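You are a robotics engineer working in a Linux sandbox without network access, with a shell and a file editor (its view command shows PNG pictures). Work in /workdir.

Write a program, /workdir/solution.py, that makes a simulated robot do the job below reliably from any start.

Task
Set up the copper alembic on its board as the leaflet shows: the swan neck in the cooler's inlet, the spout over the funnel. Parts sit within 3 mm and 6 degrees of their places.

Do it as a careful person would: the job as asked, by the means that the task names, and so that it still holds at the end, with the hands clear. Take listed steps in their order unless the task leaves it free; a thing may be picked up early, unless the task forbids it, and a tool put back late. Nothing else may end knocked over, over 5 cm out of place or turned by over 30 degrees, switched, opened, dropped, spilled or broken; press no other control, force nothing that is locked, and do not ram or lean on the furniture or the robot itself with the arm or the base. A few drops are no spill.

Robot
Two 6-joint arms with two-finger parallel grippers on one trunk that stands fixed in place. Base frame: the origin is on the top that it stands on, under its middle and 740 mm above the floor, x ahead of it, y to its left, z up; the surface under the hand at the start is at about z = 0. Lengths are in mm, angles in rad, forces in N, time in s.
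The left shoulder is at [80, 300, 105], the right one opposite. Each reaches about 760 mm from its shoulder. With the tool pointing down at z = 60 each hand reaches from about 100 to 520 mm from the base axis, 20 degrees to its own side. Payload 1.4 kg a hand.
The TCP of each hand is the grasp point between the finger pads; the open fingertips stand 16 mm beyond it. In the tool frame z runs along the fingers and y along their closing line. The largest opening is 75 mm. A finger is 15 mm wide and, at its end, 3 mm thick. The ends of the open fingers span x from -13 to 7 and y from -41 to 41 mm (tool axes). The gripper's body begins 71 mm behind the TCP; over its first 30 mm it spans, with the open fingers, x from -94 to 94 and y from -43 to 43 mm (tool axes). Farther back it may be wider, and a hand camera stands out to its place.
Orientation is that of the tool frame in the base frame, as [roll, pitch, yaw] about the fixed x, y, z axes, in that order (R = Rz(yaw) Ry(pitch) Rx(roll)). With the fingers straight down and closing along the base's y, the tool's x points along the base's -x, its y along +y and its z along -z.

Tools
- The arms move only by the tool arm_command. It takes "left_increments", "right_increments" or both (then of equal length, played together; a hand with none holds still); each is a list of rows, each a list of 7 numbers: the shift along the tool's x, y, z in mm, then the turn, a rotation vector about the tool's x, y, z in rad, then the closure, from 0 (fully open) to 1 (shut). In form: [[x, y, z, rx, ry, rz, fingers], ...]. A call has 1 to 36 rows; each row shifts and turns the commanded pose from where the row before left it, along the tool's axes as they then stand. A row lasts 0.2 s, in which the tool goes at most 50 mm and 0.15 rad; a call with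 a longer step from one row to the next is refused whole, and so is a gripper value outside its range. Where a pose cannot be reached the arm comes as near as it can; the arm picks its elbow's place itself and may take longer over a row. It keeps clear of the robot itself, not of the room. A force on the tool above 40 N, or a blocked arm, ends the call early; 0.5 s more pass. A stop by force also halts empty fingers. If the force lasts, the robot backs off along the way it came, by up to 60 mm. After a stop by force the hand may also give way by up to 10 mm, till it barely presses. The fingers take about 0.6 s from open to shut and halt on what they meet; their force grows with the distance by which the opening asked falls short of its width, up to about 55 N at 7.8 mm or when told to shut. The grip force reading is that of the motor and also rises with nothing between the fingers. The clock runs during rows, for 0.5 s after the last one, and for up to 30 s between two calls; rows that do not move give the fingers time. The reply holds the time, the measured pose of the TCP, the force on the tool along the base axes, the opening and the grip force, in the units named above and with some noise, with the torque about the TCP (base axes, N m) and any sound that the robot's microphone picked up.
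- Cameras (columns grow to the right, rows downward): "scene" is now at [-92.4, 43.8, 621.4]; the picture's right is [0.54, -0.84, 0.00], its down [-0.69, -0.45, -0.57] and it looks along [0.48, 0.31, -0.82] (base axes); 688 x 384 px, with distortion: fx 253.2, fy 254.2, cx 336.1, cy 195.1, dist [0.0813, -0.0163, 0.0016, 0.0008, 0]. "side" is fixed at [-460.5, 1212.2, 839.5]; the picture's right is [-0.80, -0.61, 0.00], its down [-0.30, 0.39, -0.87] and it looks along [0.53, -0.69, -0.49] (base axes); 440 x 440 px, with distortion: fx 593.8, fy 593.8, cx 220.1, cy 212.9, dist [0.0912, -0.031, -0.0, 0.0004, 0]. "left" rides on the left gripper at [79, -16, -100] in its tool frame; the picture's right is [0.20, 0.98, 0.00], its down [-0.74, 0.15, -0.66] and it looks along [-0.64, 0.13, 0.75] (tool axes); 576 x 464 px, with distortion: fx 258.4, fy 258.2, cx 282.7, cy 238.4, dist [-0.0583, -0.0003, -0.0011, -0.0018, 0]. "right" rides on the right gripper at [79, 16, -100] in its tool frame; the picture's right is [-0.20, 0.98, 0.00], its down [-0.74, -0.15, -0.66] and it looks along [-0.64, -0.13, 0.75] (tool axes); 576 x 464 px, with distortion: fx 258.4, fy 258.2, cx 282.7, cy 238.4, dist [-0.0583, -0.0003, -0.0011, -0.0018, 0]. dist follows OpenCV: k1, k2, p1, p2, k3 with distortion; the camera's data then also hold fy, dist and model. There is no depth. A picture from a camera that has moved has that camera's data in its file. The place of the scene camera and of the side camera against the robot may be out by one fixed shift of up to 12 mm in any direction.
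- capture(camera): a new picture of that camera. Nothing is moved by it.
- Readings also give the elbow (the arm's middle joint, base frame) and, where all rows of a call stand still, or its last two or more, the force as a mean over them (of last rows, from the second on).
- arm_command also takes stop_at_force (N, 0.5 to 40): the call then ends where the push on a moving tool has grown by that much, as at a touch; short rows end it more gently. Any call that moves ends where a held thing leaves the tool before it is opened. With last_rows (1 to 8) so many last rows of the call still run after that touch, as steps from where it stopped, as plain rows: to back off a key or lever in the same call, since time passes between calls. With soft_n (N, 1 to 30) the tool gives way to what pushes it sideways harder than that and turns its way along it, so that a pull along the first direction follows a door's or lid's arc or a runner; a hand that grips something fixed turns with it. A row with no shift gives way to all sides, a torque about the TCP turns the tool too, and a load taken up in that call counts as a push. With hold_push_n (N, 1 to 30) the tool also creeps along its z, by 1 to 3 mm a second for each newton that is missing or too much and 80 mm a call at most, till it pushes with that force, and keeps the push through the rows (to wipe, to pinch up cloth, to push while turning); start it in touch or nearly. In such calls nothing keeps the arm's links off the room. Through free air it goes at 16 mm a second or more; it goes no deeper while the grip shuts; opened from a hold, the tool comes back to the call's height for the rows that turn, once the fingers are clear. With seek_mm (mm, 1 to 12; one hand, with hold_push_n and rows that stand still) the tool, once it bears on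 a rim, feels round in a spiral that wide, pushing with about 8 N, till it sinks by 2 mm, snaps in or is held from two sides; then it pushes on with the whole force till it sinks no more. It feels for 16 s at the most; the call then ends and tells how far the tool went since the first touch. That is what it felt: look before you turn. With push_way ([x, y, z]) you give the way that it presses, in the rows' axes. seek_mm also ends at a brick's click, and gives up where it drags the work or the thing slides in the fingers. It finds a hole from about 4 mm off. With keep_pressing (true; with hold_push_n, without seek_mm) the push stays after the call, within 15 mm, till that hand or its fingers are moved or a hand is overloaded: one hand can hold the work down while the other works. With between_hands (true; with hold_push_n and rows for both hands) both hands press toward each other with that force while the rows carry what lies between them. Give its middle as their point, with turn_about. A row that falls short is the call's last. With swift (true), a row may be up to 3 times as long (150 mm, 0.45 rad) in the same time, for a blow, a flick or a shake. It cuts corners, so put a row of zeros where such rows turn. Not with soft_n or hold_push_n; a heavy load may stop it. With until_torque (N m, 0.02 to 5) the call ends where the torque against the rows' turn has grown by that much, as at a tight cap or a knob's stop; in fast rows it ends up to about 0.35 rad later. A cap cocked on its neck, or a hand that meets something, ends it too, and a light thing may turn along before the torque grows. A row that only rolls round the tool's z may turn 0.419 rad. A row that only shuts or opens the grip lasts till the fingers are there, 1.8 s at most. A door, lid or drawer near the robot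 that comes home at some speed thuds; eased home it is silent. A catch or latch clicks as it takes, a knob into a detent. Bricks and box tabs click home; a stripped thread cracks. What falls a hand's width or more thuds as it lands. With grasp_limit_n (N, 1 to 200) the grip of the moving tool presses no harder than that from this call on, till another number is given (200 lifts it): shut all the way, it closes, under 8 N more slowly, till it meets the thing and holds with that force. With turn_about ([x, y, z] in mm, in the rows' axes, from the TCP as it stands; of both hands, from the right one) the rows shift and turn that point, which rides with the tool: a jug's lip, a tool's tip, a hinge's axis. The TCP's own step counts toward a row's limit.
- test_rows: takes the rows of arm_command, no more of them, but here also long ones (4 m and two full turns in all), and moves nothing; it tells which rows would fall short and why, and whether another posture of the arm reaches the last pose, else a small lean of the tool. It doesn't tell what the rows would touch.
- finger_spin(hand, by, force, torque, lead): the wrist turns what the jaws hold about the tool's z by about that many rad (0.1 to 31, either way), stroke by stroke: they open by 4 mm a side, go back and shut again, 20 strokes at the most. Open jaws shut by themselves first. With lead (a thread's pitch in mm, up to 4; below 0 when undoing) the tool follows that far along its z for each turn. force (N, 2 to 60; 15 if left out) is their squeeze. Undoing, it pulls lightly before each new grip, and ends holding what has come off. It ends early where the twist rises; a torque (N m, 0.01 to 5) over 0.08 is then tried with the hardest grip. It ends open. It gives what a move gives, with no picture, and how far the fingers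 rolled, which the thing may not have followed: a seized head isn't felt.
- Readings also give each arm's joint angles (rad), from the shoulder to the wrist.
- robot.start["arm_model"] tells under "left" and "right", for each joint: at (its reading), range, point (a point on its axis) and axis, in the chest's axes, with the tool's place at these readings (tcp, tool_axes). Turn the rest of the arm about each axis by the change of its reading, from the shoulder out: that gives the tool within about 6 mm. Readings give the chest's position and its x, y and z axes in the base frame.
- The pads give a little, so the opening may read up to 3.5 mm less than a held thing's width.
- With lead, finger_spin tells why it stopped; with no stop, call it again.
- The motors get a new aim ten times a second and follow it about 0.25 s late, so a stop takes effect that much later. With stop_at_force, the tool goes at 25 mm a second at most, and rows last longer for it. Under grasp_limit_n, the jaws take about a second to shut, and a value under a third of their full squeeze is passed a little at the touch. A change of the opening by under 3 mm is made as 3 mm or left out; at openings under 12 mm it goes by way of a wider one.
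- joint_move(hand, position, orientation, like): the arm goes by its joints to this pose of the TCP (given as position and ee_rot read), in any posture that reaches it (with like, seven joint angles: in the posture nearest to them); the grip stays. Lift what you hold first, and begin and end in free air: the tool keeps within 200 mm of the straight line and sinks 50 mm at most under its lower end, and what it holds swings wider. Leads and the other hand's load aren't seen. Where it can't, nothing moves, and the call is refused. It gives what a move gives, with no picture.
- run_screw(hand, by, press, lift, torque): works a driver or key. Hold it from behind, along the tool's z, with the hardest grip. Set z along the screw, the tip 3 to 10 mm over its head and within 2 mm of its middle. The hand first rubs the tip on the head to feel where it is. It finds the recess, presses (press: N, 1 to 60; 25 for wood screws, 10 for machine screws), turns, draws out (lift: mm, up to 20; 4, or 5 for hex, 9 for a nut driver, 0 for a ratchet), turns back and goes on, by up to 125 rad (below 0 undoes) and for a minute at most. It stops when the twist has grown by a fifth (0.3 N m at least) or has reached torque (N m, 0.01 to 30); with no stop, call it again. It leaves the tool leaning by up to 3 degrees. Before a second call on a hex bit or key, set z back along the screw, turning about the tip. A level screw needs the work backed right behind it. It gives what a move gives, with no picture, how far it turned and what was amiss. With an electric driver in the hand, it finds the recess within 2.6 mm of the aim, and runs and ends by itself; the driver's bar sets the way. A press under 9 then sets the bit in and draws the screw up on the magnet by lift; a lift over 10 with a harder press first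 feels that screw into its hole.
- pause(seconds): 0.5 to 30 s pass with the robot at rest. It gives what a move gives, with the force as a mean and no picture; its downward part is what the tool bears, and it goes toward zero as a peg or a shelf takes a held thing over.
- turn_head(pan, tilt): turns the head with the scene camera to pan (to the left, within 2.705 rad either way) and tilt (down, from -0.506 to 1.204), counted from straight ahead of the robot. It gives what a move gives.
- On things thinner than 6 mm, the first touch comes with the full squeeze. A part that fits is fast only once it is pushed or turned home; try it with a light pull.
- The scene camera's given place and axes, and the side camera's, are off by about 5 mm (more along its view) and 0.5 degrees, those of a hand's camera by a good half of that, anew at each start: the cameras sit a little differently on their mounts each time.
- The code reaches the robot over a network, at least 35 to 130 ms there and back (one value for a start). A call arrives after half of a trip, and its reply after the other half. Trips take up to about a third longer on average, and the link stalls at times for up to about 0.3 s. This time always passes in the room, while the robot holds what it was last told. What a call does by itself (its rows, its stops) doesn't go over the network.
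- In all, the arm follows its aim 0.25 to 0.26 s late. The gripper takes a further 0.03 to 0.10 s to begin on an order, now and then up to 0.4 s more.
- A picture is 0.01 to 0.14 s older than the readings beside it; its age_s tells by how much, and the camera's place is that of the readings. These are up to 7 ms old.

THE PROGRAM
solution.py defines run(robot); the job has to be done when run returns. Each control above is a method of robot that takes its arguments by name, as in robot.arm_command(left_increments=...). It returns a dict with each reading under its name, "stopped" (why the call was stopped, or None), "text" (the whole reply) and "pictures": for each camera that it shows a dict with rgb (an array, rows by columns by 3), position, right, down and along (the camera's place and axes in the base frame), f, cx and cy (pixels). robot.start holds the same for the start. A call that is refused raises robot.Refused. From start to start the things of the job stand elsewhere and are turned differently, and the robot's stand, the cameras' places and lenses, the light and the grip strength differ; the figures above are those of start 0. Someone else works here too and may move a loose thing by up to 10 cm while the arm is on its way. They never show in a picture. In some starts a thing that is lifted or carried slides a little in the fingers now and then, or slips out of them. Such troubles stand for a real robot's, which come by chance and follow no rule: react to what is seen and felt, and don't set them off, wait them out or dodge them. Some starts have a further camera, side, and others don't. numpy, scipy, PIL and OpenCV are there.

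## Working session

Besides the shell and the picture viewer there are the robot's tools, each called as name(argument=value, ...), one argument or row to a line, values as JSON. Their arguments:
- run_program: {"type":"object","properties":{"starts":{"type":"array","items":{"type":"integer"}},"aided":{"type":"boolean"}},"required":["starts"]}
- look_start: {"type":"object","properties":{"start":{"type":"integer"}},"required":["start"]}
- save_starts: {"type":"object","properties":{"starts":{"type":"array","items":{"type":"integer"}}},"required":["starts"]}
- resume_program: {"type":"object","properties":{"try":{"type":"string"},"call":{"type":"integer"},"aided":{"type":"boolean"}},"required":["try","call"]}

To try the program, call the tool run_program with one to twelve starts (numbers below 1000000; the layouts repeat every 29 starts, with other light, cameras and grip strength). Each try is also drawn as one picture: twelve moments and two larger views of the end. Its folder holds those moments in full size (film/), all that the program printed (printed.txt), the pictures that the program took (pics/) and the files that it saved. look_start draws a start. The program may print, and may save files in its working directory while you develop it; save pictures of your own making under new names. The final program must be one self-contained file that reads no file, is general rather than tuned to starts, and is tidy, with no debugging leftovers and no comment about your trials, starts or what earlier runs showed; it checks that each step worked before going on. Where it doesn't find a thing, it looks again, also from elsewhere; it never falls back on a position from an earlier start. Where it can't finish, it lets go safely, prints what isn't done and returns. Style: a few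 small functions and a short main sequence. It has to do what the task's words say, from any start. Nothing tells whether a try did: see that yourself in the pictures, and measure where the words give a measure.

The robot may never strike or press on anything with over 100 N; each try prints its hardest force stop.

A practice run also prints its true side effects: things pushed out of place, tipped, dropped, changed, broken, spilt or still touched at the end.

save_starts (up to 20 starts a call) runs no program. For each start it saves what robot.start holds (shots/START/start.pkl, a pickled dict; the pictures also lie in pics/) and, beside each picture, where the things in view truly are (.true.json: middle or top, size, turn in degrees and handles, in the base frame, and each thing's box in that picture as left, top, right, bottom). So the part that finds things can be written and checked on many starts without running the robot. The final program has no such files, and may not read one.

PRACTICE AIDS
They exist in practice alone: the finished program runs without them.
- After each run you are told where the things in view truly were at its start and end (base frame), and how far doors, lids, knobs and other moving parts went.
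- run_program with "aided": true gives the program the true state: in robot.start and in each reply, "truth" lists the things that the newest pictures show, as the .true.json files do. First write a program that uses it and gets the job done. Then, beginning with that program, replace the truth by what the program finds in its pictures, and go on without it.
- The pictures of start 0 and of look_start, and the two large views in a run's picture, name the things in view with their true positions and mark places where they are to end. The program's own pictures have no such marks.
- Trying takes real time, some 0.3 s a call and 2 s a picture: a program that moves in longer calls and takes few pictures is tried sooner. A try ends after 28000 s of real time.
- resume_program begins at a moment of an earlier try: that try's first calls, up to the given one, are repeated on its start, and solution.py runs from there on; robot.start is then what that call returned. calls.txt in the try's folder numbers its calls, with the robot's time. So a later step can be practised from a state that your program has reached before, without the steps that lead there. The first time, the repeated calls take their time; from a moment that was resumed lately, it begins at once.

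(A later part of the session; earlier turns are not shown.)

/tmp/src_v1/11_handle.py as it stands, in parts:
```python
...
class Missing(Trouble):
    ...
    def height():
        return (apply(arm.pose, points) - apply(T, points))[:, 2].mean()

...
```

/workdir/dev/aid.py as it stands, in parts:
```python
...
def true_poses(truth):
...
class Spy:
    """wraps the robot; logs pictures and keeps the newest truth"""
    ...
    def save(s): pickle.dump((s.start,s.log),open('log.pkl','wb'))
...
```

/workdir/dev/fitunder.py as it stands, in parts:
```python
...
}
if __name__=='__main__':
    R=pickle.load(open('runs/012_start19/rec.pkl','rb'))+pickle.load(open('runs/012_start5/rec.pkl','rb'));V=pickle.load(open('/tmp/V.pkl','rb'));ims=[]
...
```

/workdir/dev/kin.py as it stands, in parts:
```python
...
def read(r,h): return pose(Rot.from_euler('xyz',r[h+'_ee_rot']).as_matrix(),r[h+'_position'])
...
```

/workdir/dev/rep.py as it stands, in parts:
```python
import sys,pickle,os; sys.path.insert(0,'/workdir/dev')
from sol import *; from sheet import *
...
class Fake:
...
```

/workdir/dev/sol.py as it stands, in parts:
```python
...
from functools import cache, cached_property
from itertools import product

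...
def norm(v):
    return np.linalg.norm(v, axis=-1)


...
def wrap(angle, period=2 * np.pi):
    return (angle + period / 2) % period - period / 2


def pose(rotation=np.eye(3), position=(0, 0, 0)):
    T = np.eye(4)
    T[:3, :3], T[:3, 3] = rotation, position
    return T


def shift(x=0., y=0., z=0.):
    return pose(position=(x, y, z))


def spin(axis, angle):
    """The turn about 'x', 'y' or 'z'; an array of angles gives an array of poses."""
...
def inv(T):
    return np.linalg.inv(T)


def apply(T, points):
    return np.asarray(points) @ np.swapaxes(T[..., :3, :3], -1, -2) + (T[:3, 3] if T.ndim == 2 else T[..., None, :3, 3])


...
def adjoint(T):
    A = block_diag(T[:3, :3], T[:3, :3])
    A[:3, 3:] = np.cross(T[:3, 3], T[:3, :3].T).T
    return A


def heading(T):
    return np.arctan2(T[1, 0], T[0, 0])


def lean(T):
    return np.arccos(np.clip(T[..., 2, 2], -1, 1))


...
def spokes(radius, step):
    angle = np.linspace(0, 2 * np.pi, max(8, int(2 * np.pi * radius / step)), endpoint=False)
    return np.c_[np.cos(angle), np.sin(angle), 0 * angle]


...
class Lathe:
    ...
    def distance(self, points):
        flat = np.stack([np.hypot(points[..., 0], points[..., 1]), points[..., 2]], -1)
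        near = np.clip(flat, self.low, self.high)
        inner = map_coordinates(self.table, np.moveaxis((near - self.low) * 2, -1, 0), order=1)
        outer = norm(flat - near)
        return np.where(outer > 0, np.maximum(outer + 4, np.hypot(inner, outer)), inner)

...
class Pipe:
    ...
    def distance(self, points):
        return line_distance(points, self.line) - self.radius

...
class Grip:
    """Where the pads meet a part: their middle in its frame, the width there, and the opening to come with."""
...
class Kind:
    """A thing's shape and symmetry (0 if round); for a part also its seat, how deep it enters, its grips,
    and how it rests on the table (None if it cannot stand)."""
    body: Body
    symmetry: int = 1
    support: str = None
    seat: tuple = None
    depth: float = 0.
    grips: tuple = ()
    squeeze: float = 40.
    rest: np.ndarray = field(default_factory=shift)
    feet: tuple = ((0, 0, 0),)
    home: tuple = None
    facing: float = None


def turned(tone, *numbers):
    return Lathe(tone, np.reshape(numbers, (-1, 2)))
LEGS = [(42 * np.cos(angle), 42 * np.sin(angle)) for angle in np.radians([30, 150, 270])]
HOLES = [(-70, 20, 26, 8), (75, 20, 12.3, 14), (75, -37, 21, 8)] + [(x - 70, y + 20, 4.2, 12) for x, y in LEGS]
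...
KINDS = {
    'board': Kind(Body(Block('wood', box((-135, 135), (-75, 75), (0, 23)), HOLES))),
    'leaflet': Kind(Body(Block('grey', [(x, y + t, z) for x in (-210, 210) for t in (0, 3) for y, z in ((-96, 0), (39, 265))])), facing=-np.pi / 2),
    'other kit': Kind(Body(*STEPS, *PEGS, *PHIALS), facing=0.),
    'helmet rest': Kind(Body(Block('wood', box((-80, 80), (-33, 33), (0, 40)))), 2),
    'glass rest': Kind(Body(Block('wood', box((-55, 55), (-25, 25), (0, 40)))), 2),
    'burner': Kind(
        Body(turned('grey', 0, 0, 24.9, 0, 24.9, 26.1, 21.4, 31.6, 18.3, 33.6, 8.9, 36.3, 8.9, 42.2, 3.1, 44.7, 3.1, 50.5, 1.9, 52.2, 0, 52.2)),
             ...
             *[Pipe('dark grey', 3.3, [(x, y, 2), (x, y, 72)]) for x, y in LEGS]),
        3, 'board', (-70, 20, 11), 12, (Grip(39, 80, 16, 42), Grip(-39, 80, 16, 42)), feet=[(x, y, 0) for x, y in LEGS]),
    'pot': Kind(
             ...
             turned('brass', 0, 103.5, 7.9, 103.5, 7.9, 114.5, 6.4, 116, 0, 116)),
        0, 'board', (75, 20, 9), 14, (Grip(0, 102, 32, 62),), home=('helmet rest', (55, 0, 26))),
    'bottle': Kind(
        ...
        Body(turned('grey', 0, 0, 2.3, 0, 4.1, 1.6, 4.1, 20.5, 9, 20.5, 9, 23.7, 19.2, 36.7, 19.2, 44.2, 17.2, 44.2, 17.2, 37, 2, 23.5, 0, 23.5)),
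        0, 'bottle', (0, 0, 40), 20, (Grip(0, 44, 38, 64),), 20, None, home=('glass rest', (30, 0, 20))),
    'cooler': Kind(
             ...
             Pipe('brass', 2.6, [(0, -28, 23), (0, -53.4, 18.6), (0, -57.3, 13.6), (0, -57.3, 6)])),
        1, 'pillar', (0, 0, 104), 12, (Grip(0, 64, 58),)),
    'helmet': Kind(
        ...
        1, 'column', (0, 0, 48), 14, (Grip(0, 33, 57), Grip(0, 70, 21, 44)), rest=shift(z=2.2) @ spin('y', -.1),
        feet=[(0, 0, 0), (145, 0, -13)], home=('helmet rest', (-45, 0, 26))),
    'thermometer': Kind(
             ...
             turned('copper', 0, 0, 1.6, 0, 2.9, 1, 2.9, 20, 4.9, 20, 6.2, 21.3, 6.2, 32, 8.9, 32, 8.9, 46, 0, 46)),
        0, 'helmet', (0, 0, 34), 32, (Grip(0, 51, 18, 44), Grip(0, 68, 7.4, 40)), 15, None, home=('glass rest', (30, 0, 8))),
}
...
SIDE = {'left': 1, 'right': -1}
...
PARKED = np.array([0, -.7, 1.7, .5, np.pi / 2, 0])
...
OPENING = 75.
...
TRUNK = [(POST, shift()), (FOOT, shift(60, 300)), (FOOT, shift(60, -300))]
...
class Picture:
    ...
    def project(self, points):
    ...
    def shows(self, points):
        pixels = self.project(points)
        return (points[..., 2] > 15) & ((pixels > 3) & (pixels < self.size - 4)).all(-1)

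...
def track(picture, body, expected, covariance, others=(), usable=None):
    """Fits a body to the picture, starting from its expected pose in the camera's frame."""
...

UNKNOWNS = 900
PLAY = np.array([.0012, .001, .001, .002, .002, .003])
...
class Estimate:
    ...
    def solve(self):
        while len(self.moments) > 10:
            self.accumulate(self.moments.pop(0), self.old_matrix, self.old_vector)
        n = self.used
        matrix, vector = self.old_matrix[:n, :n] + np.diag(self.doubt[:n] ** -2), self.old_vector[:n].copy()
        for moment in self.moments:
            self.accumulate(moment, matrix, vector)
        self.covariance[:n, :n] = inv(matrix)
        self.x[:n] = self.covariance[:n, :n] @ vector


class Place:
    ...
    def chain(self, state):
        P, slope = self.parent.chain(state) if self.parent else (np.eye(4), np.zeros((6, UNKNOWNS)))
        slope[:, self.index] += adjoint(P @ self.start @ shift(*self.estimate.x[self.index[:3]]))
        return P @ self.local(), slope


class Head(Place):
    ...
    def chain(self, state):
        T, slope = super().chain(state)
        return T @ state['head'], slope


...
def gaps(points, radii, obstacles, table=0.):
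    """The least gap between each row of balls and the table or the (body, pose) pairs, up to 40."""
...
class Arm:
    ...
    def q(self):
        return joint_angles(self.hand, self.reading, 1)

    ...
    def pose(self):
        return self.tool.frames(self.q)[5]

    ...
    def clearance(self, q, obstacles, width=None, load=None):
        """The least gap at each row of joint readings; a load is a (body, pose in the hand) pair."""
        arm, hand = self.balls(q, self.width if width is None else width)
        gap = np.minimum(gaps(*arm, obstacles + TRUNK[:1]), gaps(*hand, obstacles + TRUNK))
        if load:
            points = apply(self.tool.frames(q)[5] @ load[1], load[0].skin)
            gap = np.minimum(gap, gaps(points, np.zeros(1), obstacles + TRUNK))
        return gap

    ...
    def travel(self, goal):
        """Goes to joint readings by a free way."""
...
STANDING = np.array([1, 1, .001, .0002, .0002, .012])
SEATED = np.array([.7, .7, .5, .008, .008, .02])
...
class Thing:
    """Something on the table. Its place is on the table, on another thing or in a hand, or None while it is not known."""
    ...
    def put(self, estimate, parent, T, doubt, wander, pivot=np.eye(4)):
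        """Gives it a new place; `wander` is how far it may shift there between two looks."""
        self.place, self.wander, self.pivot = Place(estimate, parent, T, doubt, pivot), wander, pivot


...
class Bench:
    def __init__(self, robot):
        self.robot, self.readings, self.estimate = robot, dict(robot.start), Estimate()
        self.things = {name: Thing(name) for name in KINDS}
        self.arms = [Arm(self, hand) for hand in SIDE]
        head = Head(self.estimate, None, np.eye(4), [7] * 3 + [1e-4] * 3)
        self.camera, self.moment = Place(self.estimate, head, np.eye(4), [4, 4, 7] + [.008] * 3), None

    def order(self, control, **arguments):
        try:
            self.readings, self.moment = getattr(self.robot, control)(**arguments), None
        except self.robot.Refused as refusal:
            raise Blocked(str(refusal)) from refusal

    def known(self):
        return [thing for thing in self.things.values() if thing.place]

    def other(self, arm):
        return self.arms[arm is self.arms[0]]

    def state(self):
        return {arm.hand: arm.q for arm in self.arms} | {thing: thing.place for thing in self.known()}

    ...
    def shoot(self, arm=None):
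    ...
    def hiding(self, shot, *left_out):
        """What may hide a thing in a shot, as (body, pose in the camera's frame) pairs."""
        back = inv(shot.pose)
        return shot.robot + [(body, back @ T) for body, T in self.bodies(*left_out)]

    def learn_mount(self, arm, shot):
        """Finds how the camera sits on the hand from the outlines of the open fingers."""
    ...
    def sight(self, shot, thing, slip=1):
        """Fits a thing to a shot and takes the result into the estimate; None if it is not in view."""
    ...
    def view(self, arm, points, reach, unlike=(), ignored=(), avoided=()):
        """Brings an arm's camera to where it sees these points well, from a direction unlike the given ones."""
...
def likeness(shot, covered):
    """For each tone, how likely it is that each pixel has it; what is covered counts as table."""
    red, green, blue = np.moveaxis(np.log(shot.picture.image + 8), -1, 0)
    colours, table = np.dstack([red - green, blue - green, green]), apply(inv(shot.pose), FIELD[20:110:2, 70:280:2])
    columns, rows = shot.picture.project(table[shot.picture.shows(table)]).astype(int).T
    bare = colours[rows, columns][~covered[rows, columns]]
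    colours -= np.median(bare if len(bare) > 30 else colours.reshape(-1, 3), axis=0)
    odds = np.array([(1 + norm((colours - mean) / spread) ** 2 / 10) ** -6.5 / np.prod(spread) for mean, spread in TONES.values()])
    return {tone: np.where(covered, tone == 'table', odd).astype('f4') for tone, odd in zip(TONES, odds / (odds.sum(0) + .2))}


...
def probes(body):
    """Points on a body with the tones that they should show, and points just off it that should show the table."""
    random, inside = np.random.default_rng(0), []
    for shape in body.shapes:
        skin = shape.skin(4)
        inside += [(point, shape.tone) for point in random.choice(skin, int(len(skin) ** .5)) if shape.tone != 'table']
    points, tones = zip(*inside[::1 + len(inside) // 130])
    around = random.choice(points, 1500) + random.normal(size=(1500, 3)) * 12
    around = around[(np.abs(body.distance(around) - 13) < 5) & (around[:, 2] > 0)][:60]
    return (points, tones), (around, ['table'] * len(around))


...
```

```bash
cd /workdir; export OMP_NUM_THREADS=1 OPENBLAS_NUM_THREADS=1; cat > src/09_find.py <<'E'
# ---------------------------------------------------------------- finding a thing by its colours and its edges

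# Red and blue against green, and brightness, as logarithms relative to the table top: (mean, spread).
TONES = {'table': ((0, 0, -.08), (.03, .05, .3)), 'wood': ((.13, -.08, -.3), (.05, .08, .3)),
         'copper': ((.5, -.25, -.85), (.2, .2, .6)), 'brass': ((.12, -.38, -.35), (.05, .14, .3)),
         'grey': ((-.07, .21, -.05), (.04, .07, .25)), 'dark': ((-.06, .2, -1.1), (.04, .12, .4)),
         'blue': ((-.25, .7, -1.2), (.12, .25, .5))}
CELL = 5.
FIELD = np.stack(np.meshgrid(np.arange(-20, 720, CELL), np.arange(-820, 920, CELL), [0.], indexing='ij'), -1)[:, :, 0]
LOOSELY = np.array([3, 3, 1.5, .04, .04, .1])


def likeness(shot, covered):
    """For each tone, how likely it is that each pixel has it; what is covered counts as table."""
    red, green, blue = np.moveaxis(np.log(shot.picture.image + 8), -1, 0)
    colours, table = np.dstack([red - green, blue - green, green]), apply(inv(shot.pose), FIELD[20:110:2, 70:280:2])
    columns, rows = shot.picture.project(table[shot.picture.shows(table)]).astype(int).T
    bare = colours[rows, columns][~covered[rows, columns]]
    colours -= np.median(bare if len(bare) > 30 else colours.reshape(-1, 3), axis=0)
    odds = np.array([(1 + norm((colours - mean) / np.float32(spread)) ** 2 / 10) ** -6.5 / np.prod(spread) for mean, spread in TONES.values()])
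    return {tone: np.where(covered, tone == 'table', odd).astype('f4') for tone, odd in zip(TONES, odds / (odds.sum(0) + .2))}


@cache
def probes(body):
    """Points on a body with the tones that they should show, and points just off it that should show the table."""
    random, inside = np.random.default_rng(0), []
    for shape in body.shapes:
        skin = shape.skin(4)
        inside += [(point, shape.tone) for point in random.choice(skin, int(len(skin) ** .5)) if shape.tone != 'table']
    points, tones = zip(*inside[::1 + len(inside) // 130])
    around = random.choice(points, 1500) + random.normal(size=(1500, 3)) * 12
    around = around[(np.abs(body.distance(around) - 13) < 5) & (around[:, 2] > 0)][:60]
    return (points, tones), (around, ['table'] * len(around))


def turns(kind, count):
    """So many turns about the upright that a thing's symmetry tells apart."""
    return spin('z', np.arange(count) * 2 * np.pi / count / kind.symmetry if kind.symmetry else np.zeros(1))


@dataclass
class Guess:
    """A pose on the table, its doubt, what it would rest on, and by how many edge points the shots speak for it."""
    T: np.ndarray
    doubt: np.ndarray
    parent: Thing = None
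    evidence: float = 0.
    shots: tuple = ()


class Search:
    """The search for one thing in some shots."""

    def __init__(self, bench, thing, shots):
        self.bench, self.thing, self.kind, self.shots = bench, thing, thing.kind, shots
        self.rest = bench.things[self.kind.home[0]] if self.kind.home else None
        self.hiding = [bench.hiding(shot, thing) for shot in shots]
        self.covered = [shot.picture.covered(bench.hiding(shot, thing, self.rest)) for shot in shots]
        self.maps, self.layers = list(map(likeness, shots, self.covered)), {}

    def layer(self, tones, height):
        """How much the shots show these tones over each cell of the table, at this height."""
        if (tones, height) not in self.layers:
            total, count = 0, 0
            for shot, maps, covered in zip(self.shots, self.maps, self.covered):
                pixels = shot.picture.project(apply(inv(shot.pose), FIELD + (0, 0, height)).astype('f4')).astype('f4')
                image = np.dstack([sum(map(maps.get, tones.split())), 1 - np.float32(.8) * covered * (tones != 'table')])
                value, weight = np.moveaxis(cv2.remap(image, pixels, None, cv2.INTER_LINEAR), -1, 0)
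                total, count = total + value * weight, count + weight
            self.layers[tones, height] = total / np.maximum(count, 1)
        return self.layers[tones, height]

    def by_colour(self, stances):
        """Poses in these stances anywhere round the board at which the shots show the thing's colours, best first."""
        def share(stance, points, tones):
            cells = np.round(apply(stance, points) / (CELL, CELL, 8)).astype(int)
            return sum(np.roll(self.layer(tone, 8 * z), (-x, -y), (0, 1)) for (x, y, z), tone in zip(cells, tones)) / len(cells)

        best, which, board = np.zeros(FIELD.shape[:2], 'f4'), np.zeros(FIELD.shape[:2], int), self.bench.things['board']
        for i, stance in enumerate(stances):
            inside, around = [share(stance, *probe) for probe in probes(self.thing.body)]
            score = inside ** 3 * around
            best, which = np.maximum(best, score), np.where(score > best, i, which)
        if board.place:
            best *= np.abs(FIELD[..., 1] - self.bench.pose(board)[1, 3]) < self.kind.stray
        peaks = np.argwhere((best == cv2.dilate(best, np.ones((7, 7)))) & (best > .005))
        return [shift(*FIELD[x, y]) @ stances[which[x, y]] for x, y in sorted(peaks, key=lambda peak: -best[tuple(peak)])]

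    def has_room(self, T):
        others = [other for other in self.bench.known() if other.place.parent is not self.thing and other is not self.thing]
        obstacles = [(other.body, self.bench.pose(other)) for other in others if other is not self.rest] + TRUNK
        return (gaps(apply(T, probes(self.thing.body)[0][0])[:, None], np.zeros(1), obstacles, -np.inf) < -2).mean() < .1

    def guesses(self):
        kind, reach = self.kind, 3 + self.thing.body.radius / 8
        found = [Guess(self.bench.pose(self.thing), LOOSELY, self.thing.place.parent)] if self.thing.place else []
        if self.rest and self.rest.place:
            homes = self.bench.pose(self.rest) @ spin('z', np.array([0, np.pi])) @ kind.home[1]
            found += [Guess(T, LOOSELY, self.rest) for T in homes if self.has_room(T)]
        if kind.rest is not None:
            steps = turns(kind, int(np.clip(kind.body.radius, 36, 72)) // max(kind.symmetry, 1))
            stances = (steps if kind.facing is None else spin('z', kind.facing + np.linspace(-.16, .16, 5))) @ kind.rest
            doubt = np.r_[reach, reach, (8, .06, .06) if lean(kind.rest) else STANDING[2:5], .12]
            found += [Guess(T, doubt) for T in islice(filter(self.has_room, self.by_colour(stances)), 5)]
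        return found

    def fit(self, i, guess):
        """The evidence of one shot for a guess, and the pose that it shows."""
        shot, body = self.shots[i], self.thing.body
        camera, slope = shot.camera.chain(shot.moment.state)
        slope, swing = adjoint(inv(camera)) @ slope, adjoint(inv(camera) @ guess.T) * guess.doubt
        covariance = 2 * slope @ self.bench.estimate.covariance @ slope.T + swing @ swing.T
        match = track(shot.picture, body, inv(camera) @ guess.T, covariance, self.hiding[i])
        points, tones = probes(body)[0]
        columns, rows = np.clip(shot.picture.project(apply(match.T, points)).round().astype(int), 0, shot.picture.size - 1).T
        alike = [sum(self.maps[i][name][row, column] for name in tone.split())
                 for row, column, tone in zip(rows, columns, tones) if not self.covered[i][row, column]]
        colour = (sum(alike) + 1) / (len(alike) + 2)
        return match.count * (match.quality * min(1, colour / .5) - .3), camera @ match.T

    def weigh(self, guess):
        """The guess with its evidence, shifted and turned to where the best shot shows it."""
        def nearness(i):
            points = apply(inv(self.shots[i].pose) @ guess.T, self.thing.body.skin[::7])
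            columns, rows = self.shots[i].picture.project(points[self.shots[i].picture.shows(points)]).astype(int).T
            return (~self.covered[i][rows, columns]).sum() / norm(points.mean(0))

        chosen = sorted(range(len(self.shots)), key=nearness, reverse=True)[:3]
        fits = sorted(((*self.fit(i, guess), self.shots[i]) for i in chosen), key=lambda fit: -fit[0])
        seen = fits[0][1]
        T = pose((spin('z', heading(seen @ inv(guess.T))) @ guess.T)[:3, :3], (*seen[:2, 3], guess.T[2, 3]))
        return Guess(T, guess.doubt, guess.parent, sum(fit[0] for fit in fits), [fit[2] for fit in fits if fit[0] > 0])

    def best(self):
        def strongest(guesses):
            return max(map(self.weigh, guesses), key=lambda guess: guess.evidence, default=Guess(None, None))

        guess = strongest(self.guesses())
        if guess.evidence > 0 and self.kind.twins > 1:
            doubt = np.r_[np.minimum(guess.doubt[:5], LOOSELY[:5]), .1]
            guess = strongest(Guess(T, doubt, guess.parent) for T in shift(*guess.T[:3, 3]) @ turns(self.kind, self.kind.twins) @ pose(guess.T[:3, :3]))
        return guess


def find(bench, thing, shots):
    """Gives a thing the place at which the shots show it, if they do."""
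    guess = Search(bench, thing, shots).best()
    if guess.evidence < 15:
        return False
    local = inv(bench.pose(guess.parent)) @ guess.T if guess.parent else guess.T
    thing.put(bench.estimate, guess.parent, local, np.minimum(guess.doubt, (5, 5, 8, .1, .1, .08)), STANDING if guess.doubt[2] < 1 else SEATED)
    for shot in guess.shots:
        shot.moment.sightings = [sighting for sighting in shot.moment.sightings if sighting[1] is not thing]
        shot.moment.state.update({other: other.place for other in (thing, guess.parent) if other})
        bench.sight(shot, thing)
    return True
E
python - <<'E'
s=open('src/01_math.py').read()
s=s.replace("from itertools import product","from itertools import islice")
open('src/01_math.py','w').write(s)
s=open('src/03_parts.py').read()
s=s.replace("    facing: float = None\n","    facing: float = None\n    stray: float = 600.\n    twins: int = 1\n")
s=s.replace("(0, 23)), HOLES))),","(0, 23)), HOLES)), twins=2),").replace("facing=-np.pi / 2),","facing=-np.pi / 2, stray=250),").replace("facing=0.),","facing=0., stray=750),")
s=s.replace("home=('helmet rest', (55, 0, 26))","home=('helmet rest', shift(55, 0, 26))").replace("home=('glass rest', (30, 0, 20))","home=('glass rest', shift(30, 0, 20))").replace("home=('glass rest', (30, 0, 8))","home=('glass rest', shift(30, 0, 8))")
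s=s.replace("home=('helmet rest', (-45, 0, 26))","home=('helmet rest', shift(-45, 0, 26) @ spin('z', .436))")
s=s.replace("feet=[(x, y, 0) for x, y in LEGS]","feet=[(x, y, 0) for x, y in LEGS], twins=8").replace("12, (Grip(0, 64, 58),)),","12, (Grip(0, 64, 58),), twins=24),")
a=s.index("    'helmet rest': Kind");b=s.index("    'burner': Kind")
open('src/03_parts.py','w').write(s)
s=open('src/07_arm.py').read()
s=s.replace("gaps(*hand, obstacles + TRUNK))","gaps(*hand, obstacles + TRUNK, self.bench.floor))")
open('src/07_arm.py','w').write(s)
s=open('src/08_bench.py').read()
s=s.replace("self.things = {name: Thing(name) for name in KINDS}\n","self.things, self.floor = {name: Thing(name) for name in KINDS}, 0.\n")
open('src/08_bench.py','w').write(s)
s=open('src/06_fit.py').read()
s=s.replace("UNKNOWNS = 900","UNKNOWNS = 1200").replace("len(self.moments) > 10","len(self.moments) > 16")
open('src/06_fit.py','w').write(s)
E
cat > src/12_task.py <<'E'
# ---------------------------------------------------------------- the job

SEARCH_ORDER = ('board', 'leaflet', 'other kit', 'helmet rest', 'glass rest', 'pot', 'tripod', 'pillar', 'helmet', 'cooler',
                'column', 'sieve', 'bottle', 'funnel', 'thermometer', 'burner')


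def park(bench):
    """Raises both hands out of the way."""
    for arm in sorted(bench.arms, key=lambda arm: arm.load is not None) * 2:
        if norm(arm.q - PARKED) > .15:
            with suppress(NoWay):
                arm.travel(PARKED)


def head_shots(bench, pans):
    shots = []
    for pan in pans:
        bench.order('turn_head', pan=pan, tilt=.9)
        shots.append(bench.shoot())
    return shots


def hand_shot(bench, arm, spot, reach, unlike):
    """A picture of the table round a spot; the board calibrates the arm if it is in view."""
    board = bench.things['board']
    unlike.append(bench.view(arm, spokes(90, 40) * 90 + (*spot[:2], 30), reach, unlike, bench.known()))
    shot = bench.shoot(arm)
    if arm.width > OPENING - 1:
        bench.learn_mount(arm, shot)
    if board.place:
        bench.sight(shot, board)
    return shot


def hand_shots(bench, spots, reach):
    """Pictures of these spots, each by the nearer free hand that can take it."""
    shots, ways = [], {}
    for spot in spots:
        for arm in sorted(bench.arms, key=lambda arm: -SIDE[arm.hand] * spot[1]):
            with suppress(NoWay):
                if not arm.load:
                    shots.append(hand_shot(bench, arm, spot, reach, ways.setdefault(tuple(spot), [])))
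                    break
    park(bench)
    return shots
E
cat > dev/surv.py <<'E'
def run(robot):
    spy=Spy(robot)
    try:
        b=Bench(spy);t0=time.time()
        for a in b.arms: a.travel(np.r_[a.q[0],PARKED[1:]])
        park(b);spy.tag='survey'
        shots=head_shots(b,(-.5,.5,0));B=b.things['board']
        for n in ('board','leaflet'): print(n,find(b,b.things[n],shots),end=' ')
        b.floor=160 if b.things['leaflet'].place else 270
        spy.tag='board'
        for a in b.arms:
            seen=[]
            for reach in (330,270):
                try: shots.append(hand_shot(b,a,b.pose(B)[:3,3],reach,seen))
                except NoWay as e: print(e)
            park(b)
        spy.tag='over';y=b.pose(B)[1,3]
        shots+=hand_shots(b,[(x,y+dy) for dy in (330,-330) for x in (170,420)],300)
        print(len(shots),spy.calls,'%.0fs'%(time.time()-t0))
    finally: spy.save()
E
python dev/build.py dev/aid.py dev/surv.py; cat > dev/ft.py <<'E'
"""offline test of the finder on logged surveys"""
import sys; sys.path.insert(0,'/workdir/dev')
from rep import *
import sol
TR=pickle.load(open('/workdir/truth.pkl','rb'))
def err(kind,A,B):
    m=kind.body.middle*(1 if kind.symmetry==1 else 0);d=apply(A,m)-apply(B,m)
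    return norm(d),(np.degrees(wrap(heading(A)-heading(B),2*np.pi/kind.symmetry)) if kind.symmetry else 0)
def go(run,verbose=(),tags=('board','over')):
    st,log=pickle.load(open(f'/workdir/runs/{run}/log.pkl','rb'));f=Fake(st);b=Bench(f);shots=[];truth=true_poses(st['truth']);arms={a.hand:a for a in b.arms};out=[];t00=time.time()
    def one(n):
        t=b.things[n];G=[];w=Search.weigh
        def spy(s,g): r=w(s,g);G.append(r);return r
        Search.weigh=spy;ok=find(b,t,shots);Search.weigh=w
        if n not in truth: out.append(f'{n}:?{max([g.evidence for g in G],default=0):.0f}');return
        e=err(t.kind,b.pose(t),truth[n]) if ok else (999,0);good=[g.evidence for g in G if err(t.kind,g.T,truth[n])[0]<15 and abs(err(t.kind,g.T,truth[n])[1])<12];bad=[g.evidence for g in G if err(t.kind,g.T,truth[n])[0]>40]
        flag='!!' if e[0]>12 or abs(e[1])>8 else ''
        out.append(f"{flag}{n[:6]}:{e[0]:.0f}{'/%.0f'%e[1] if t.kind.symmetry else ''}({max(good,default=0):.0f},{max(bad,default=0):.0f})")
        if n in verbose: print(n,[(*map(round,err(t.kind,g.T,truth[n])),round(g.evidence)) for g in G])
    for tag,cam,r in log: 
        if tag in ('survey',)+tags: truth.update(true_poses(r.get('truth')))
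    for i,(tag,cam,r) in enumerate(log):
        if i>2 and tag not in tags: break
        b.readings=f.now=r;b.moment=None;shots.append(b.shoot(arms.get(cam)))
        if i==2: one('board');one('leaflet')
        if cam in arms:
            b.learn_mount(arms[cam],shots[-1]);s=b.sight(shots[-1],b.things['board']);out.append({True:'+',False:'-',None:'0'}[s])
    for n in SEARCH_ORDER:
        if not b.things[n].place: one(n)
    print(run,*out,'%.0fs'%(time.time()-t00));return b,shots,truth
if __name__=='__main__':
    for run in sys.argv[1:]:
        if run[0].isdigit(): go(run,[a.replace('_',' ') for a in sys.argv[1:]])
E
python dev/ft.py 015_start0 015_start5 > /tmp/o1 & python dev/ft.py 015_start19 014_start0 >/tmp/o2; wait; cat /tmp/o1 /tmp/o2
```

```text
015_start0 board:4/-0(188,-14) leafle:4/-0(178,58) + + + + + + other :2/-0(32,17) helmet:4/-0(53,4) glass :3/-0(51,-10) pot:4(105,-13) tripod:3/-0(148,-50) pillar:5(65,40) helmet:5/-1(72,29) cooler:4/3(84,-1) column:4(79,-6) sieve:4(54,0) bottle:4(55,-22) funnel:3(91,-35) thermo:3(52,-18) burner:4(43,-7) 51s
015_start5 board:3/-0(224,0) leafle:5/0(171,0) + + + + + + !!other :76/-1(17,18) helmet:5/0(61,-11) glass :4/1(33,-11) pot:1(93,-19) tripod:3/-0(222,8) pillar:4(71,25) helmet:4/0(109,37) !!cooler:27/122(114,6) column:4(100,12) sieve:5(85,-24) bottle:5(55,9) funnel:5(66,-32) thermo:5(38,12) burner:4(42,-11) 54s
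015_start19 !!board:15/1(174,19) !!leafle:15/1(0,0) + + + + + + other :10/0(81,-42) helmet:10/1(45,-8) glass :7/0(51,-19) pot:9(82,-33) tripod:10/1(157,8) pillar:8(70,9) helmet:9/-2(83,35) cooler:7/1(118,-9) !!column:13(119,0) sieve:11(110,0) bottle:9(22,5) funnel:9(36,-17) thermo:9(34,-11) burner:9(26,2) 59s
014_start0 !!board:69/-0(0,190) leafle:4/-0(176,56) + + - - - - !!other :34/13(31,-9) helmet:5/-0(43,-21) glass :4/0(40,-23) !!pot:13(0,34) !!tripod:10/-49(92,-15) pillar:2(62,20) helmet:6/1(50,38) !!cooler:21/109(142,37) !!column:15(0,32) !!sieve:14(57,0) bottle:6(62,1) funnel:6(65,-37) thermo:7(47,7) !!burner:12(51,4) 52s
```

run_program(
  starts=[37,52,43,31,40,44,54,57],
  aided=true,
)

```text
start 37: the program ran to its end; ended at 65 s after 23 calls; force stops 0; side effects: none; picture: runs/017_start37/film.png
truly, at the start (base frame, mm): still board middle [263.0, -337.0, 12.0], turned 0.0 degrees; spirit burner middle [81.0, -124.0, 26.0], turned 104.0 degrees; burner tripod middle [360.0, -29.0, 40.0], turned -129.0 degrees; copper pot middle [114.0, 118.0, 46.0], turned 62.0 degrees; herb sieve middle [329.0, 102.0, 21.0], turned -21.0 degrees; herb column middle [308.0, -184.0, 31.0], turned -38.0 degrees; cooler pillar middle [467.0, -643.0, 84.0], turned -83.0 degrees; receiver bottle middle [329.0, -509.0, 30.0], turned -122.0 degrees; small funnel middle [219.0, -532.0, 42.0], turned -78.0 degrees; coil cooler middle [321.0, -683.0, 50.0], turned -162.0 degrees; swan neck helmet middle [486.0, -594.0, 52.0], turned -58.0 degrees; still thermometer middle [231.0, -590.0, 58.0], turned -78.0 degrees; essence phial middle [369.0, 275.0, 38.0], turned -90.0 degrees; essence phial middle [369.0, 335.0, 38.0], turned -90.0 degrees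; essence phial middle [369.0, 215.0, 38.0], turned -90.0 degrees; essence phial middle [307.0, 275.0, 38.0], turned -90.0 degrees
truly, at the end (base frame, mm): still board middle [263.0, -337.0, 12.0], turned 0.0 degrees; spirit burner middle [81.0, -124.0, 26.0], turned 104.0 degrees; burner tripod middle [360.0, -29.0, 40.0], turned -129.0 degrees; copper pot middle [114.0, 118.0, 46.0], turned 62.0 degrees; herb sieve middle [329.0, 102.0, 21.0], turned -21.0 degrees; herb column middle [308.0, -184.0, 31.0], turned -38.0 degrees; cooler pillar middle [467.0, -643.0, 84.0], turned -83.0 degrees; receiver bottle middle [329.0, -509.0, 30.0], turned -122.0 degrees; small funnel middle [219.0, -532.0, 42.0], turned -78.0 degrees; coil cooler middle [321.0, -683.0, 50.0], turned -162.0 degrees; swan neck helmet middle [486.0, -594.0, 52.0], turned -58.0 degrees; still thermometer middle [231.0, -590.0, 58.0], turned -78.0 degrees; essence phial middle [307.0, 275.0, 38.0], turned -90.0 degrees; essence phial middle [307.0, 335.0, 38.0], turned -90.0 degrees; essence phial middle [369.0, 275.0, 38.0], turned -90.0 degrees; essence phial middle [369.0, 335.0, 38.0], turned -90.0 degrees
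board True leaflet True no place from which to look
no place from which to look
9 23 42s

start 52: the program ran to its end; ended at 81 s after 28 calls; force stops 0; side effects: none; picture: runs/017_start52/film.png
truly, at the start (base frame, mm): still board middle [333.0, 196.0, 12.0], turned -94.0 degrees; spirit burner middle [527.0, 569.0, 26.0], turned -99.0 degrees; burner tripod middle [315.0, 443.0, 40.0], turned -60.0 degrees; copper pot middle [102.0, 472.0, 46.0], turned -73.0 degrees; herb sieve middle [248.0, 573.0, 21.0], turned 111.0 degrees; herb column middle [354.0, 562.0, 31.0], turned -173.0 degrees; cooler pillar middle [402.0, -112.0, 84.0], turned -94.0 degrees; receiver bottle middle [183.0, 114.0, 30.0], turned 162.0 degrees; small funnel middle [180.0, 0.0, 42.0], turned -129.0 degrees; coil cooler middle [288.0, -216.0, 50.0], turned -28.0 degrees; swan neck helmet middle [496.0, -211.0, 30.0], turned -14.0 degrees; still thermometer middle [143.0, -47.0, 58.0], turned -129.0 degrees; leaflet middle [559.0, 254.0, 133.0], turned -91.0 degrees; helmet rest middle [406.0, -57.0, 20.0], turned -94.0 degrees; glass rest middle [161.0, -23.0, 20.0], turned -129.0 degrees; stepped side middle [430.0, 715.0, 92.0], turned 180.0 degrees
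truly, at the end (base frame, mm): still board middle [333.0, 196.0, 12.0], turned -94.0 degrees; spirit burner middle [527.0, 569.0, 26.0], turned -99.0 degrees; burner tripod middle [315.0, 443.0, 40.0], turned -60.0 degrees; copper pot middle [102.0, 472.0, 46.0], turned -73.0 degrees; herb sieve middle [248.0, 573.0, 21.0], turned 111.0 degrees; herb column middle [354.0, 562.0, 31.0], turned -173.0 degrees; cooler pillar middle [402.0, -112.0, 84.0], turned -94.0 degrees; receiver bottle middle [183.0, 114.0, 30.0], turned 162.0 degrees; small funnel middle [180.0, 0.0, 42.0], turned -129.0 degrees; coil cooler middle [288.0, -216.0, 50.0], turned -28.0 degrees; swan neck helmet middle [496.0, -211.0, 30.0], turned -14.0 degrees; still thermometer middle [143.0, -47.0, 58.0], turned -129.0 degrees
board True leaflet True 11 28 46s

start 43: the program ran to its end; ended at 99 s after 33 calls; force stops 0; side effects: none; picture: runs/017_start43/film.png
truly, at the start (base frame, mm): still board middle [391.0, 61.0, 12.0], turned 92.0 degrees; spirit burner middle [172.0, 77.0, 26.0], turned -29.0 degrees; burner tripod middle [336.0, 296.0, 40.0], turned -87.0 degrees; copper pot middle [230.0, 431.0, 46.0], turned -161.0 degrees; herb sieve middle [533.0, 369.0, 21.0], turned -147.0 degrees; herb column middle [196.0, 281.0, 31.0], turned -66.0 degrees; cooler pillar middle [440.0, -288.0, 84.0], turned -85.0 degrees; receiver bottle middle [444.0, -362.0, 30.0], turned 42.0 degrees; small funnel middle [147.0, -133.0, 42.0], turned -92.0 degrees; coil cooler middle [305.0, -266.0, 50.0], turned -51.0 degrees; swan neck helmet middle [549.0, -206.0, 46.0], turned -6.0 degrees; still thermometer middle [145.0, -193.0, 58.0], turned -92.0 degrees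; helmet rest middle [436.0, -234.0, 20.0], turned -86.0 degrees; stepped side middle [430.0, 565.0, 92.0], turned 180.0 degrees; stepped side middle [495.0, 565.0, 92.0], turned 180.0 degrees; essence phial middle [369.0, 565.0, 38.0], turned -90.0 degrees
truly, at the end (base frame, mm): still board middle [391.0, 61.0, 12.0], turned 92.0 degrees; spirit burner middle [172.0, 77.0, 26.0], turned -29.0 degrees; burner tripod middle [336.0, 296.0, 40.0], turned -87.0 degrees; copper pot middle [230.0, 431.0, 46.0], turned -161.0 degrees; herb sieve middle [533.0, 369.0, 21.0], turned -147.0 degrees; herb column middle [196.0, 281.0, 31.0], turned -66.0 degrees; cooler pillar middle [440.0, -289.0, 84.0], turned -85.0 degrees; receiver bottle middle [444.0, -362.0, 30.0], turned 42.0 degrees; small funnel middle [147.0, -133.0, 42.0], turned -92.0 degrees; coil cooler middle [305.0, -266.0, 50.0], turned -51.0 degrees; swan neck helmet middle [549.0, -206.0, 46.0], turned -6.0 degrees; still thermometer middle [145.0, -193.0, 58.0], turned -92.0 degrees; helmet rest middle [436.0, -234.0, 20.0], turned -86.0 degrees
board True leaflet True 11 33 51s

start 31: the program ran to its end; ended at 78 s after 27 calls; force stops 0; side effects: none; picture: runs/017_start31/film.png
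truly, at the start (base frame, mm): still board middle [239.0, 234.0, 12.0], turned -102.0 degrees; spirit burner middle [259.0, 486.0, 26.0], turned 16.0 degrees; burner tripod middle [399.0, 470.0, 40.0], turned 14.0 degrees; copper pot middle [135.0, 593.0, 46.0], turned -90.0 degrees; herb sieve middle [173.0, 433.0, 21.0], turned 76.0 degrees; herb column middle [528.0, 502.0, 31.0], turned 129.0 degrees; cooler pillar middle [438.0, -130.0, 84.0], turned -91.0 degrees; receiver bottle middle [385.0, 172.0, 30.0], turned -54.0 degrees; small funnel middle [136.0, -3.0, 42.0], turned -103.0 degrees; coil cooler middle [289.0, -185.0, 50.0], turned -147.0 degrees; swan neck helmet middle [464.0, -85.0, 52.0], turned -66.0 degrees; still thermometer middle [122.0, -61.0, 58.0], turned -103.0 degrees; essence phial middle [245.0, 715.0, 38.0], turned -90.0 degrees; essence phial middle [307.0, 715.0, 38.0], turned -90.0 degrees; essence phial middle [245.0, 775.0, 38.0], turned -90.0 degrees; essence phial middle [307.0, 775.0, 38.0], turned -90.0 degrees
truly, at the end (base frame, mm): still board middle [239.0, 234.0, 12.0], turned -102.0 degrees; spirit burner middle [259.0, 486.0, 26.0], turned 16.0 degrees; burner tripod middle [399.0, 470.0, 40.0], turned 14.0 degrees; copper pot middle [135.0, 593.0, 46.0], turned -90.0 degrees; herb sieve middle [173.0, 433.0, 21.0], turned 76.0 degrees; herb column middle [528.0, 502.0, 31.0], turned 129.0 degrees; cooler pillar middle [438.0, -130.0, 84.0], turned -91.0 degrees; receiver bottle middle [385.0, 172.0, 30.0], turned -54.0 degrees; small funnel middle [136.0, -3.0, 42.0], turned -103.0 degrees; coil cooler middle [289.0, -185.0, 50.0], turned -147.0 degrees; swan neck helmet middle [464.0, -85.0, 52.0], turned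 -66.0 degrees; still thermometer middle [122.0, -61.0, 58.0], turned -103.0 degrees
board True leaflet True no place from which to look
10 27 44s

start 40: the program ran to its end; ended at 86 s after 29 calls; force stops 0; side effects: none; picture: runs/017_start40/film.png
truly, at the start (base frame, mm): still board middle [265.0, -223.0, 12.0], turned -172.0 degrees; spirit burner middle [49.0, -131.0, 26.0], turned -29.0 degrees; burner tripod middle [287.0, -27.0, 40.0], turned -100.0 degrees; copper pot middle [207.0, 162.0, 46.0], turned 49.0 degrees; herb sieve middle [348.0, 145.0, 21.0], turned 87.0 degrees; herb column middle [414.0, -74.0, 31.0], turned -93.0 degrees; cooler pillar middle [429.0, -491.0, 84.0], turned -90.0 degrees; receiver bottle middle [318.0, -453.0, 30.0], turned 68.0 degrees; small funnel middle [172.0, -370.0, 42.0], turned -68.0 degrees; coil cooler middle [353.0, -600.0, 50.0], turned 29.0 degrees; swan neck helmet middle [595.0, -484.0, 30.0], turned -7.0 degrees; still thermometer middle [195.0, -426.0, 58.0], turned -68.0 degrees; essence phial middle [307.0, 315.0, 38.0], turned -90.0 degrees; essence phial middle [245.0, 315.0, 38.0], turned -90.0 degrees; essence phial middle [369.0, 315.0, 38.0], turned -90.0 degrees; essence phial middle [307.0, 375.0, 38.0], turned -90.0 degrees
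truly, at the end (base frame, mm): still board middle [265.0, -223.0, 12.0], turned -172.0 degrees; spirit burner middle [49.0, -131.0, 26.0], turned -29.0 degrees; burner tripod middle [287.0, -27.0, 40.0], turned -100.0 degrees; copper pot middle [207.0, 162.0, 46.0], turned 49.0 degrees; herb sieve middle [348.0, 145.0, 21.0], turned 87.0 degrees; herb column middle [414.0, -74.0, 31.0], turned -93.0 degrees; cooler pillar middle [429.0, -491.0, 84.0], turned -90.0 degrees; receiver bottle middle [318.0, -453.0, 30.0], turned 68.0 degrees; small funnel middle [172.0, -370.0, 42.0], turned -68.0 degrees; coil cooler middle [353.0, -600.0, 50.0], turned 29.0 degrees; swan neck helmet middle [595.0, -484.0, 30.0], turned -7.0 degrees; still thermometer middle [195.0, -426.0, 58.0], turned -68.0 degrees; stepped side middle [430.0, 315.0, 92.0], turned 180.0 degrees; essence phial middle [307.0, 315.0, 38.0], turned -90.0 degrees; essence phial middle [369.0, 315.0, 38.0], turned -90.0 degrees; essence phial middle [307.0, 375.0, 38.0], turned -90.0 degrees
board True leaflet True 11 29 47s

start 44: the program ran to its end; ended at 86 s after 30 calls; force stops 0; side effects: none; picture: runs/017_start44/film.png
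truly, at the start (base frame, mm): still board middle [293.0, -206.0, 12.0], turned -5.0 degrees; spirit burner middle [48.0, -88.0, 26.0], turned -83.0 degrees; burner tripod middle [247.0, 23.0, 40.0], turned -117.0 degrees; copper pot middle [174.0, 164.0, 46.0], turned 81.0 degrees; herb sieve middle [486.0, 120.0, 21.0], turned 61.0 degrees; herb column middle [380.0, 54.0, 31.0], turned -47.0 degrees; cooler pillar middle [314.0, -480.0, 84.0], turned -108.0 degrees; receiver bottle middle [76.0, -440.0, 30.0], turned 9.0 degrees; small funnel middle [201.0, -366.0, 42.0], turned -88.0 degrees; coil cooler middle [121.0, -615.0, 50.0], turned -52.0 degrees; swan neck helmet middle [492.0, -656.0, 30.0], turned -38.0 degrees; still thermometer middle [204.0, -426.0, 58.0], turned -88.0 degrees; stepped side middle [430.0, 315.0, 92.0], turned 180.0 degrees; essence phial middle [369.0, 315.0, 38.0], turned -90.0 degrees; stepped side middle [495.0, 315.0, 92.0], turned 180.0 degrees; essence phial middle [307.0, 315.0, 38.0], turned -90.0 degrees
truly, at the end (base frame, mm): still board middle [293.0, -206.0, 12.0], turned -5.0 degrees; spirit burner middle [48.0, -88.0, 26.0], turned -83.0 degrees; burner tripod middle [247.0, 23.0, 40.0], turned -117.0 degrees; copper pot middle [174.0, 164.0, 46.0], turned 81.0 degrees; herb sieve middle [486.0, 120.0, 21.0], turned 61.0 degrees; herb column middle [380.0, 54.0, 31.0], turned -47.0 degrees; cooler pillar middle [314.0, -480.0, 84.0], turned -108.0 degrees; receiver bottle middle [76.0, -440.0, 30.0], turned 9.0 degrees; small funnel middle [201.0, -366.0, 42.0], turned -88.0 degrees; coil cooler middle [121.0, -615.0, 50.0], turned -52.0 degrees; swan neck helmet middle [492.0, -656.0, 30.0], turned -38.0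 degrees; still thermometer middle [204.0, -426.0, 58.0], turned -88.0 degrees; stepped side middle [430.0, 315.0, 92.0], turned 180.0 degrees; essence phial middle [307.0, 315.0, 38.0], turned -90.0 degrees; essence phial middle [369.0, 315.0, 38.0], turned -90.0 degrees; essence phial middle [307.0, 375.0, 38.0], turned -90.0 degrees
board True leaflet True 11 30 47s

start 54: the program ran to its end; ended at 76 s after 27 calls; force stops 0; side effects: none; picture: runs/017_start54/film.png
truly, at the start (base frame, mm): still board middle [356.0, -393.0, 12.0], turned -83.0 degrees; spirit burner middle [193.0, -418.0, 26.0], turned 174.0 degrees; burner tripod middle [71.0, -134.0, 40.0], turned 21.0 degrees; copper pot middle [245.0, -22.0, 46.0], turned -88.0 degrees; herb sieve middle [451.0, -106.0, 21.0], turned 156.0 degrees; herb column middle [334.0, -181.0, 31.0], turned -115.0 degrees; cooler pillar middle [439.0, -704.0, 84.0], turned -91.0 degrees; receiver bottle middle [186.0, -226.0, 30.0], turned -83.0 degrees; small funnel middle [317.0, -612.0, 42.0], turned -64.0 degrees; coil cooler middle [84.0, -627.0, 50.0], turned -80.0 degrees; swan neck helmet middle [464.0, -659.0, 52.0], turned -66.0 degrees; still thermometer middle [344.0, -665.0, 58.0], turned -64.0 degrees; essence phial middle [369.0, 295.0, 38.0], turned -90.0 degrees; essence phial middle [369.0, 235.0, 38.0], turned -90.0 degrees; essence phial middle [307.0, 295.0, 38.0], turned -90.0 degrees; essence phial middle [307.0, 235.0, 38.0], turned -90.0 degrees
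truly, at the end (base frame, mm): still board middle [356.0, -393.0, 12.0], turned -83.0 degrees; spirit burner middle [193.0, -418.0, 26.0], turned 174.0 degrees; burner tripod middle [71.0, -134.0, 40.0], turned 21.0 degrees; copper pot middle [245.0, -22.0, 46.0], turned -88.0 degrees; herb sieve middle [451.0, -106.0, 21.0], turned 156.0 degrees; herb column middle [334.0, -181.0, 31.0], turned -115.0 degrees; cooler pillar middle [439.0, -704.0, 84.0], turned -91.0 degrees; receiver bottle middle [186.0, -226.0, 30.0], turned -83.0 degrees; small funnel middle [317.0, -612.0, 42.0], turned -64.0 degrees; coil cooler middle [84.0, -627.0, 50.0], turned -80.0 degrees; swan neck helmet middle [464.0, -659.0, 52.0], turned -66.0 degrees; still thermometer middle [344.0, -665.0, 58.0], turned -64.0 degrees; essence phial middle [307.0, 295.0, 38.0], turned -90.0 degrees; essence phial middle [369.0, 295.0, 38.0], turned -90.0 degrees; essence phial middle [307.0, 235.0, 38.0], turned -90.0 degrees; essence phial middle [369.0, 235.0, 38.0], turned -90.0 degrees
board True leaflet True 11 27 40s

start 57: the program ran to its end; ended at 82 s after 27 calls; force stops 0; side effects: none; picture: runs/017_start57/film.png
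truly, at the start (base frame, mm): still board middle [322.0, 115.0, 12.0], turned -99.0 degrees; spirit burner middle [165.0, 248.0, 26.0], turned -4.0 degrees; burner tripod middle [392.0, 327.0, 40.0], turned -93.0 degrees; copper pot middle [201.0, 503.0, 46.0], turned -100.0 degrees; herb sieve middle [342.0, 520.0, 21.0], turned 74.0 degrees; herb column middle [476.0, 465.0, 31.0], turned -94.0 degrees; cooler pillar middle [435.0, -232.0, 84.0], turned -79.0 degrees; receiver bottle middle [467.0, 199.0, 30.0], turned -99.0 degrees; small funnel middle [108.0, -69.0, 42.0], turned -75.0 degrees; coil cooler middle [307.0, -139.0, 50.0], turned -113.0 degrees; swan neck helmet middle [166.0, 112.0, 30.0], turned 87.0 degrees; still thermometer middle [123.0, -127.0, 58.0], turned -75.0 degrees; helmet rest middle [425.0, -178.0, 20.0], turned -79.0 degrees; leaflet middle [612.0, 116.0, 133.0], turned -91.0 degrees; stepped side middle [430.0, 615.0, 92.0], turned 180.0 degrees; stepped side middle [495.0, 615.0, 92.0], turned 180.0 degrees
truly, at the end (base frame, mm): still board middle [322.0, 115.0, 12.0], turned -99.0 degrees; spirit burner middle [165.0, 248.0, 26.0], turned -4.0 degrees; burner tripod middle [392.0, 327.0, 40.0], turned -93.0 degrees; copper pot middle [201.0, 503.0, 46.0], turned -100.0 degrees; herb sieve middle [342.0, 520.0, 21.0], turned 74.0 degrees; herb column middle [476.0, 465.0, 31.0], turned -94.0 degrees; cooler pillar middle [435.0, -232.0, 84.0], turned -79.0 degrees; receiver bottle middle [467.0, 199.0, 30.0], turned -99.0 degrees; small funnel middle [108.0, -69.0, 42.0], turned -75.0 degrees; coil cooler middle [307.0, -139.0, 50.0], turned -113.0 degrees; swan neck helmet middle [166.0, 112.0, 30.0], turned 87.0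 degrees; still thermometer middle [123.0, -127.0, 58.0], turned -75.0 degrees
board True leaflet True 10 27 44s
```

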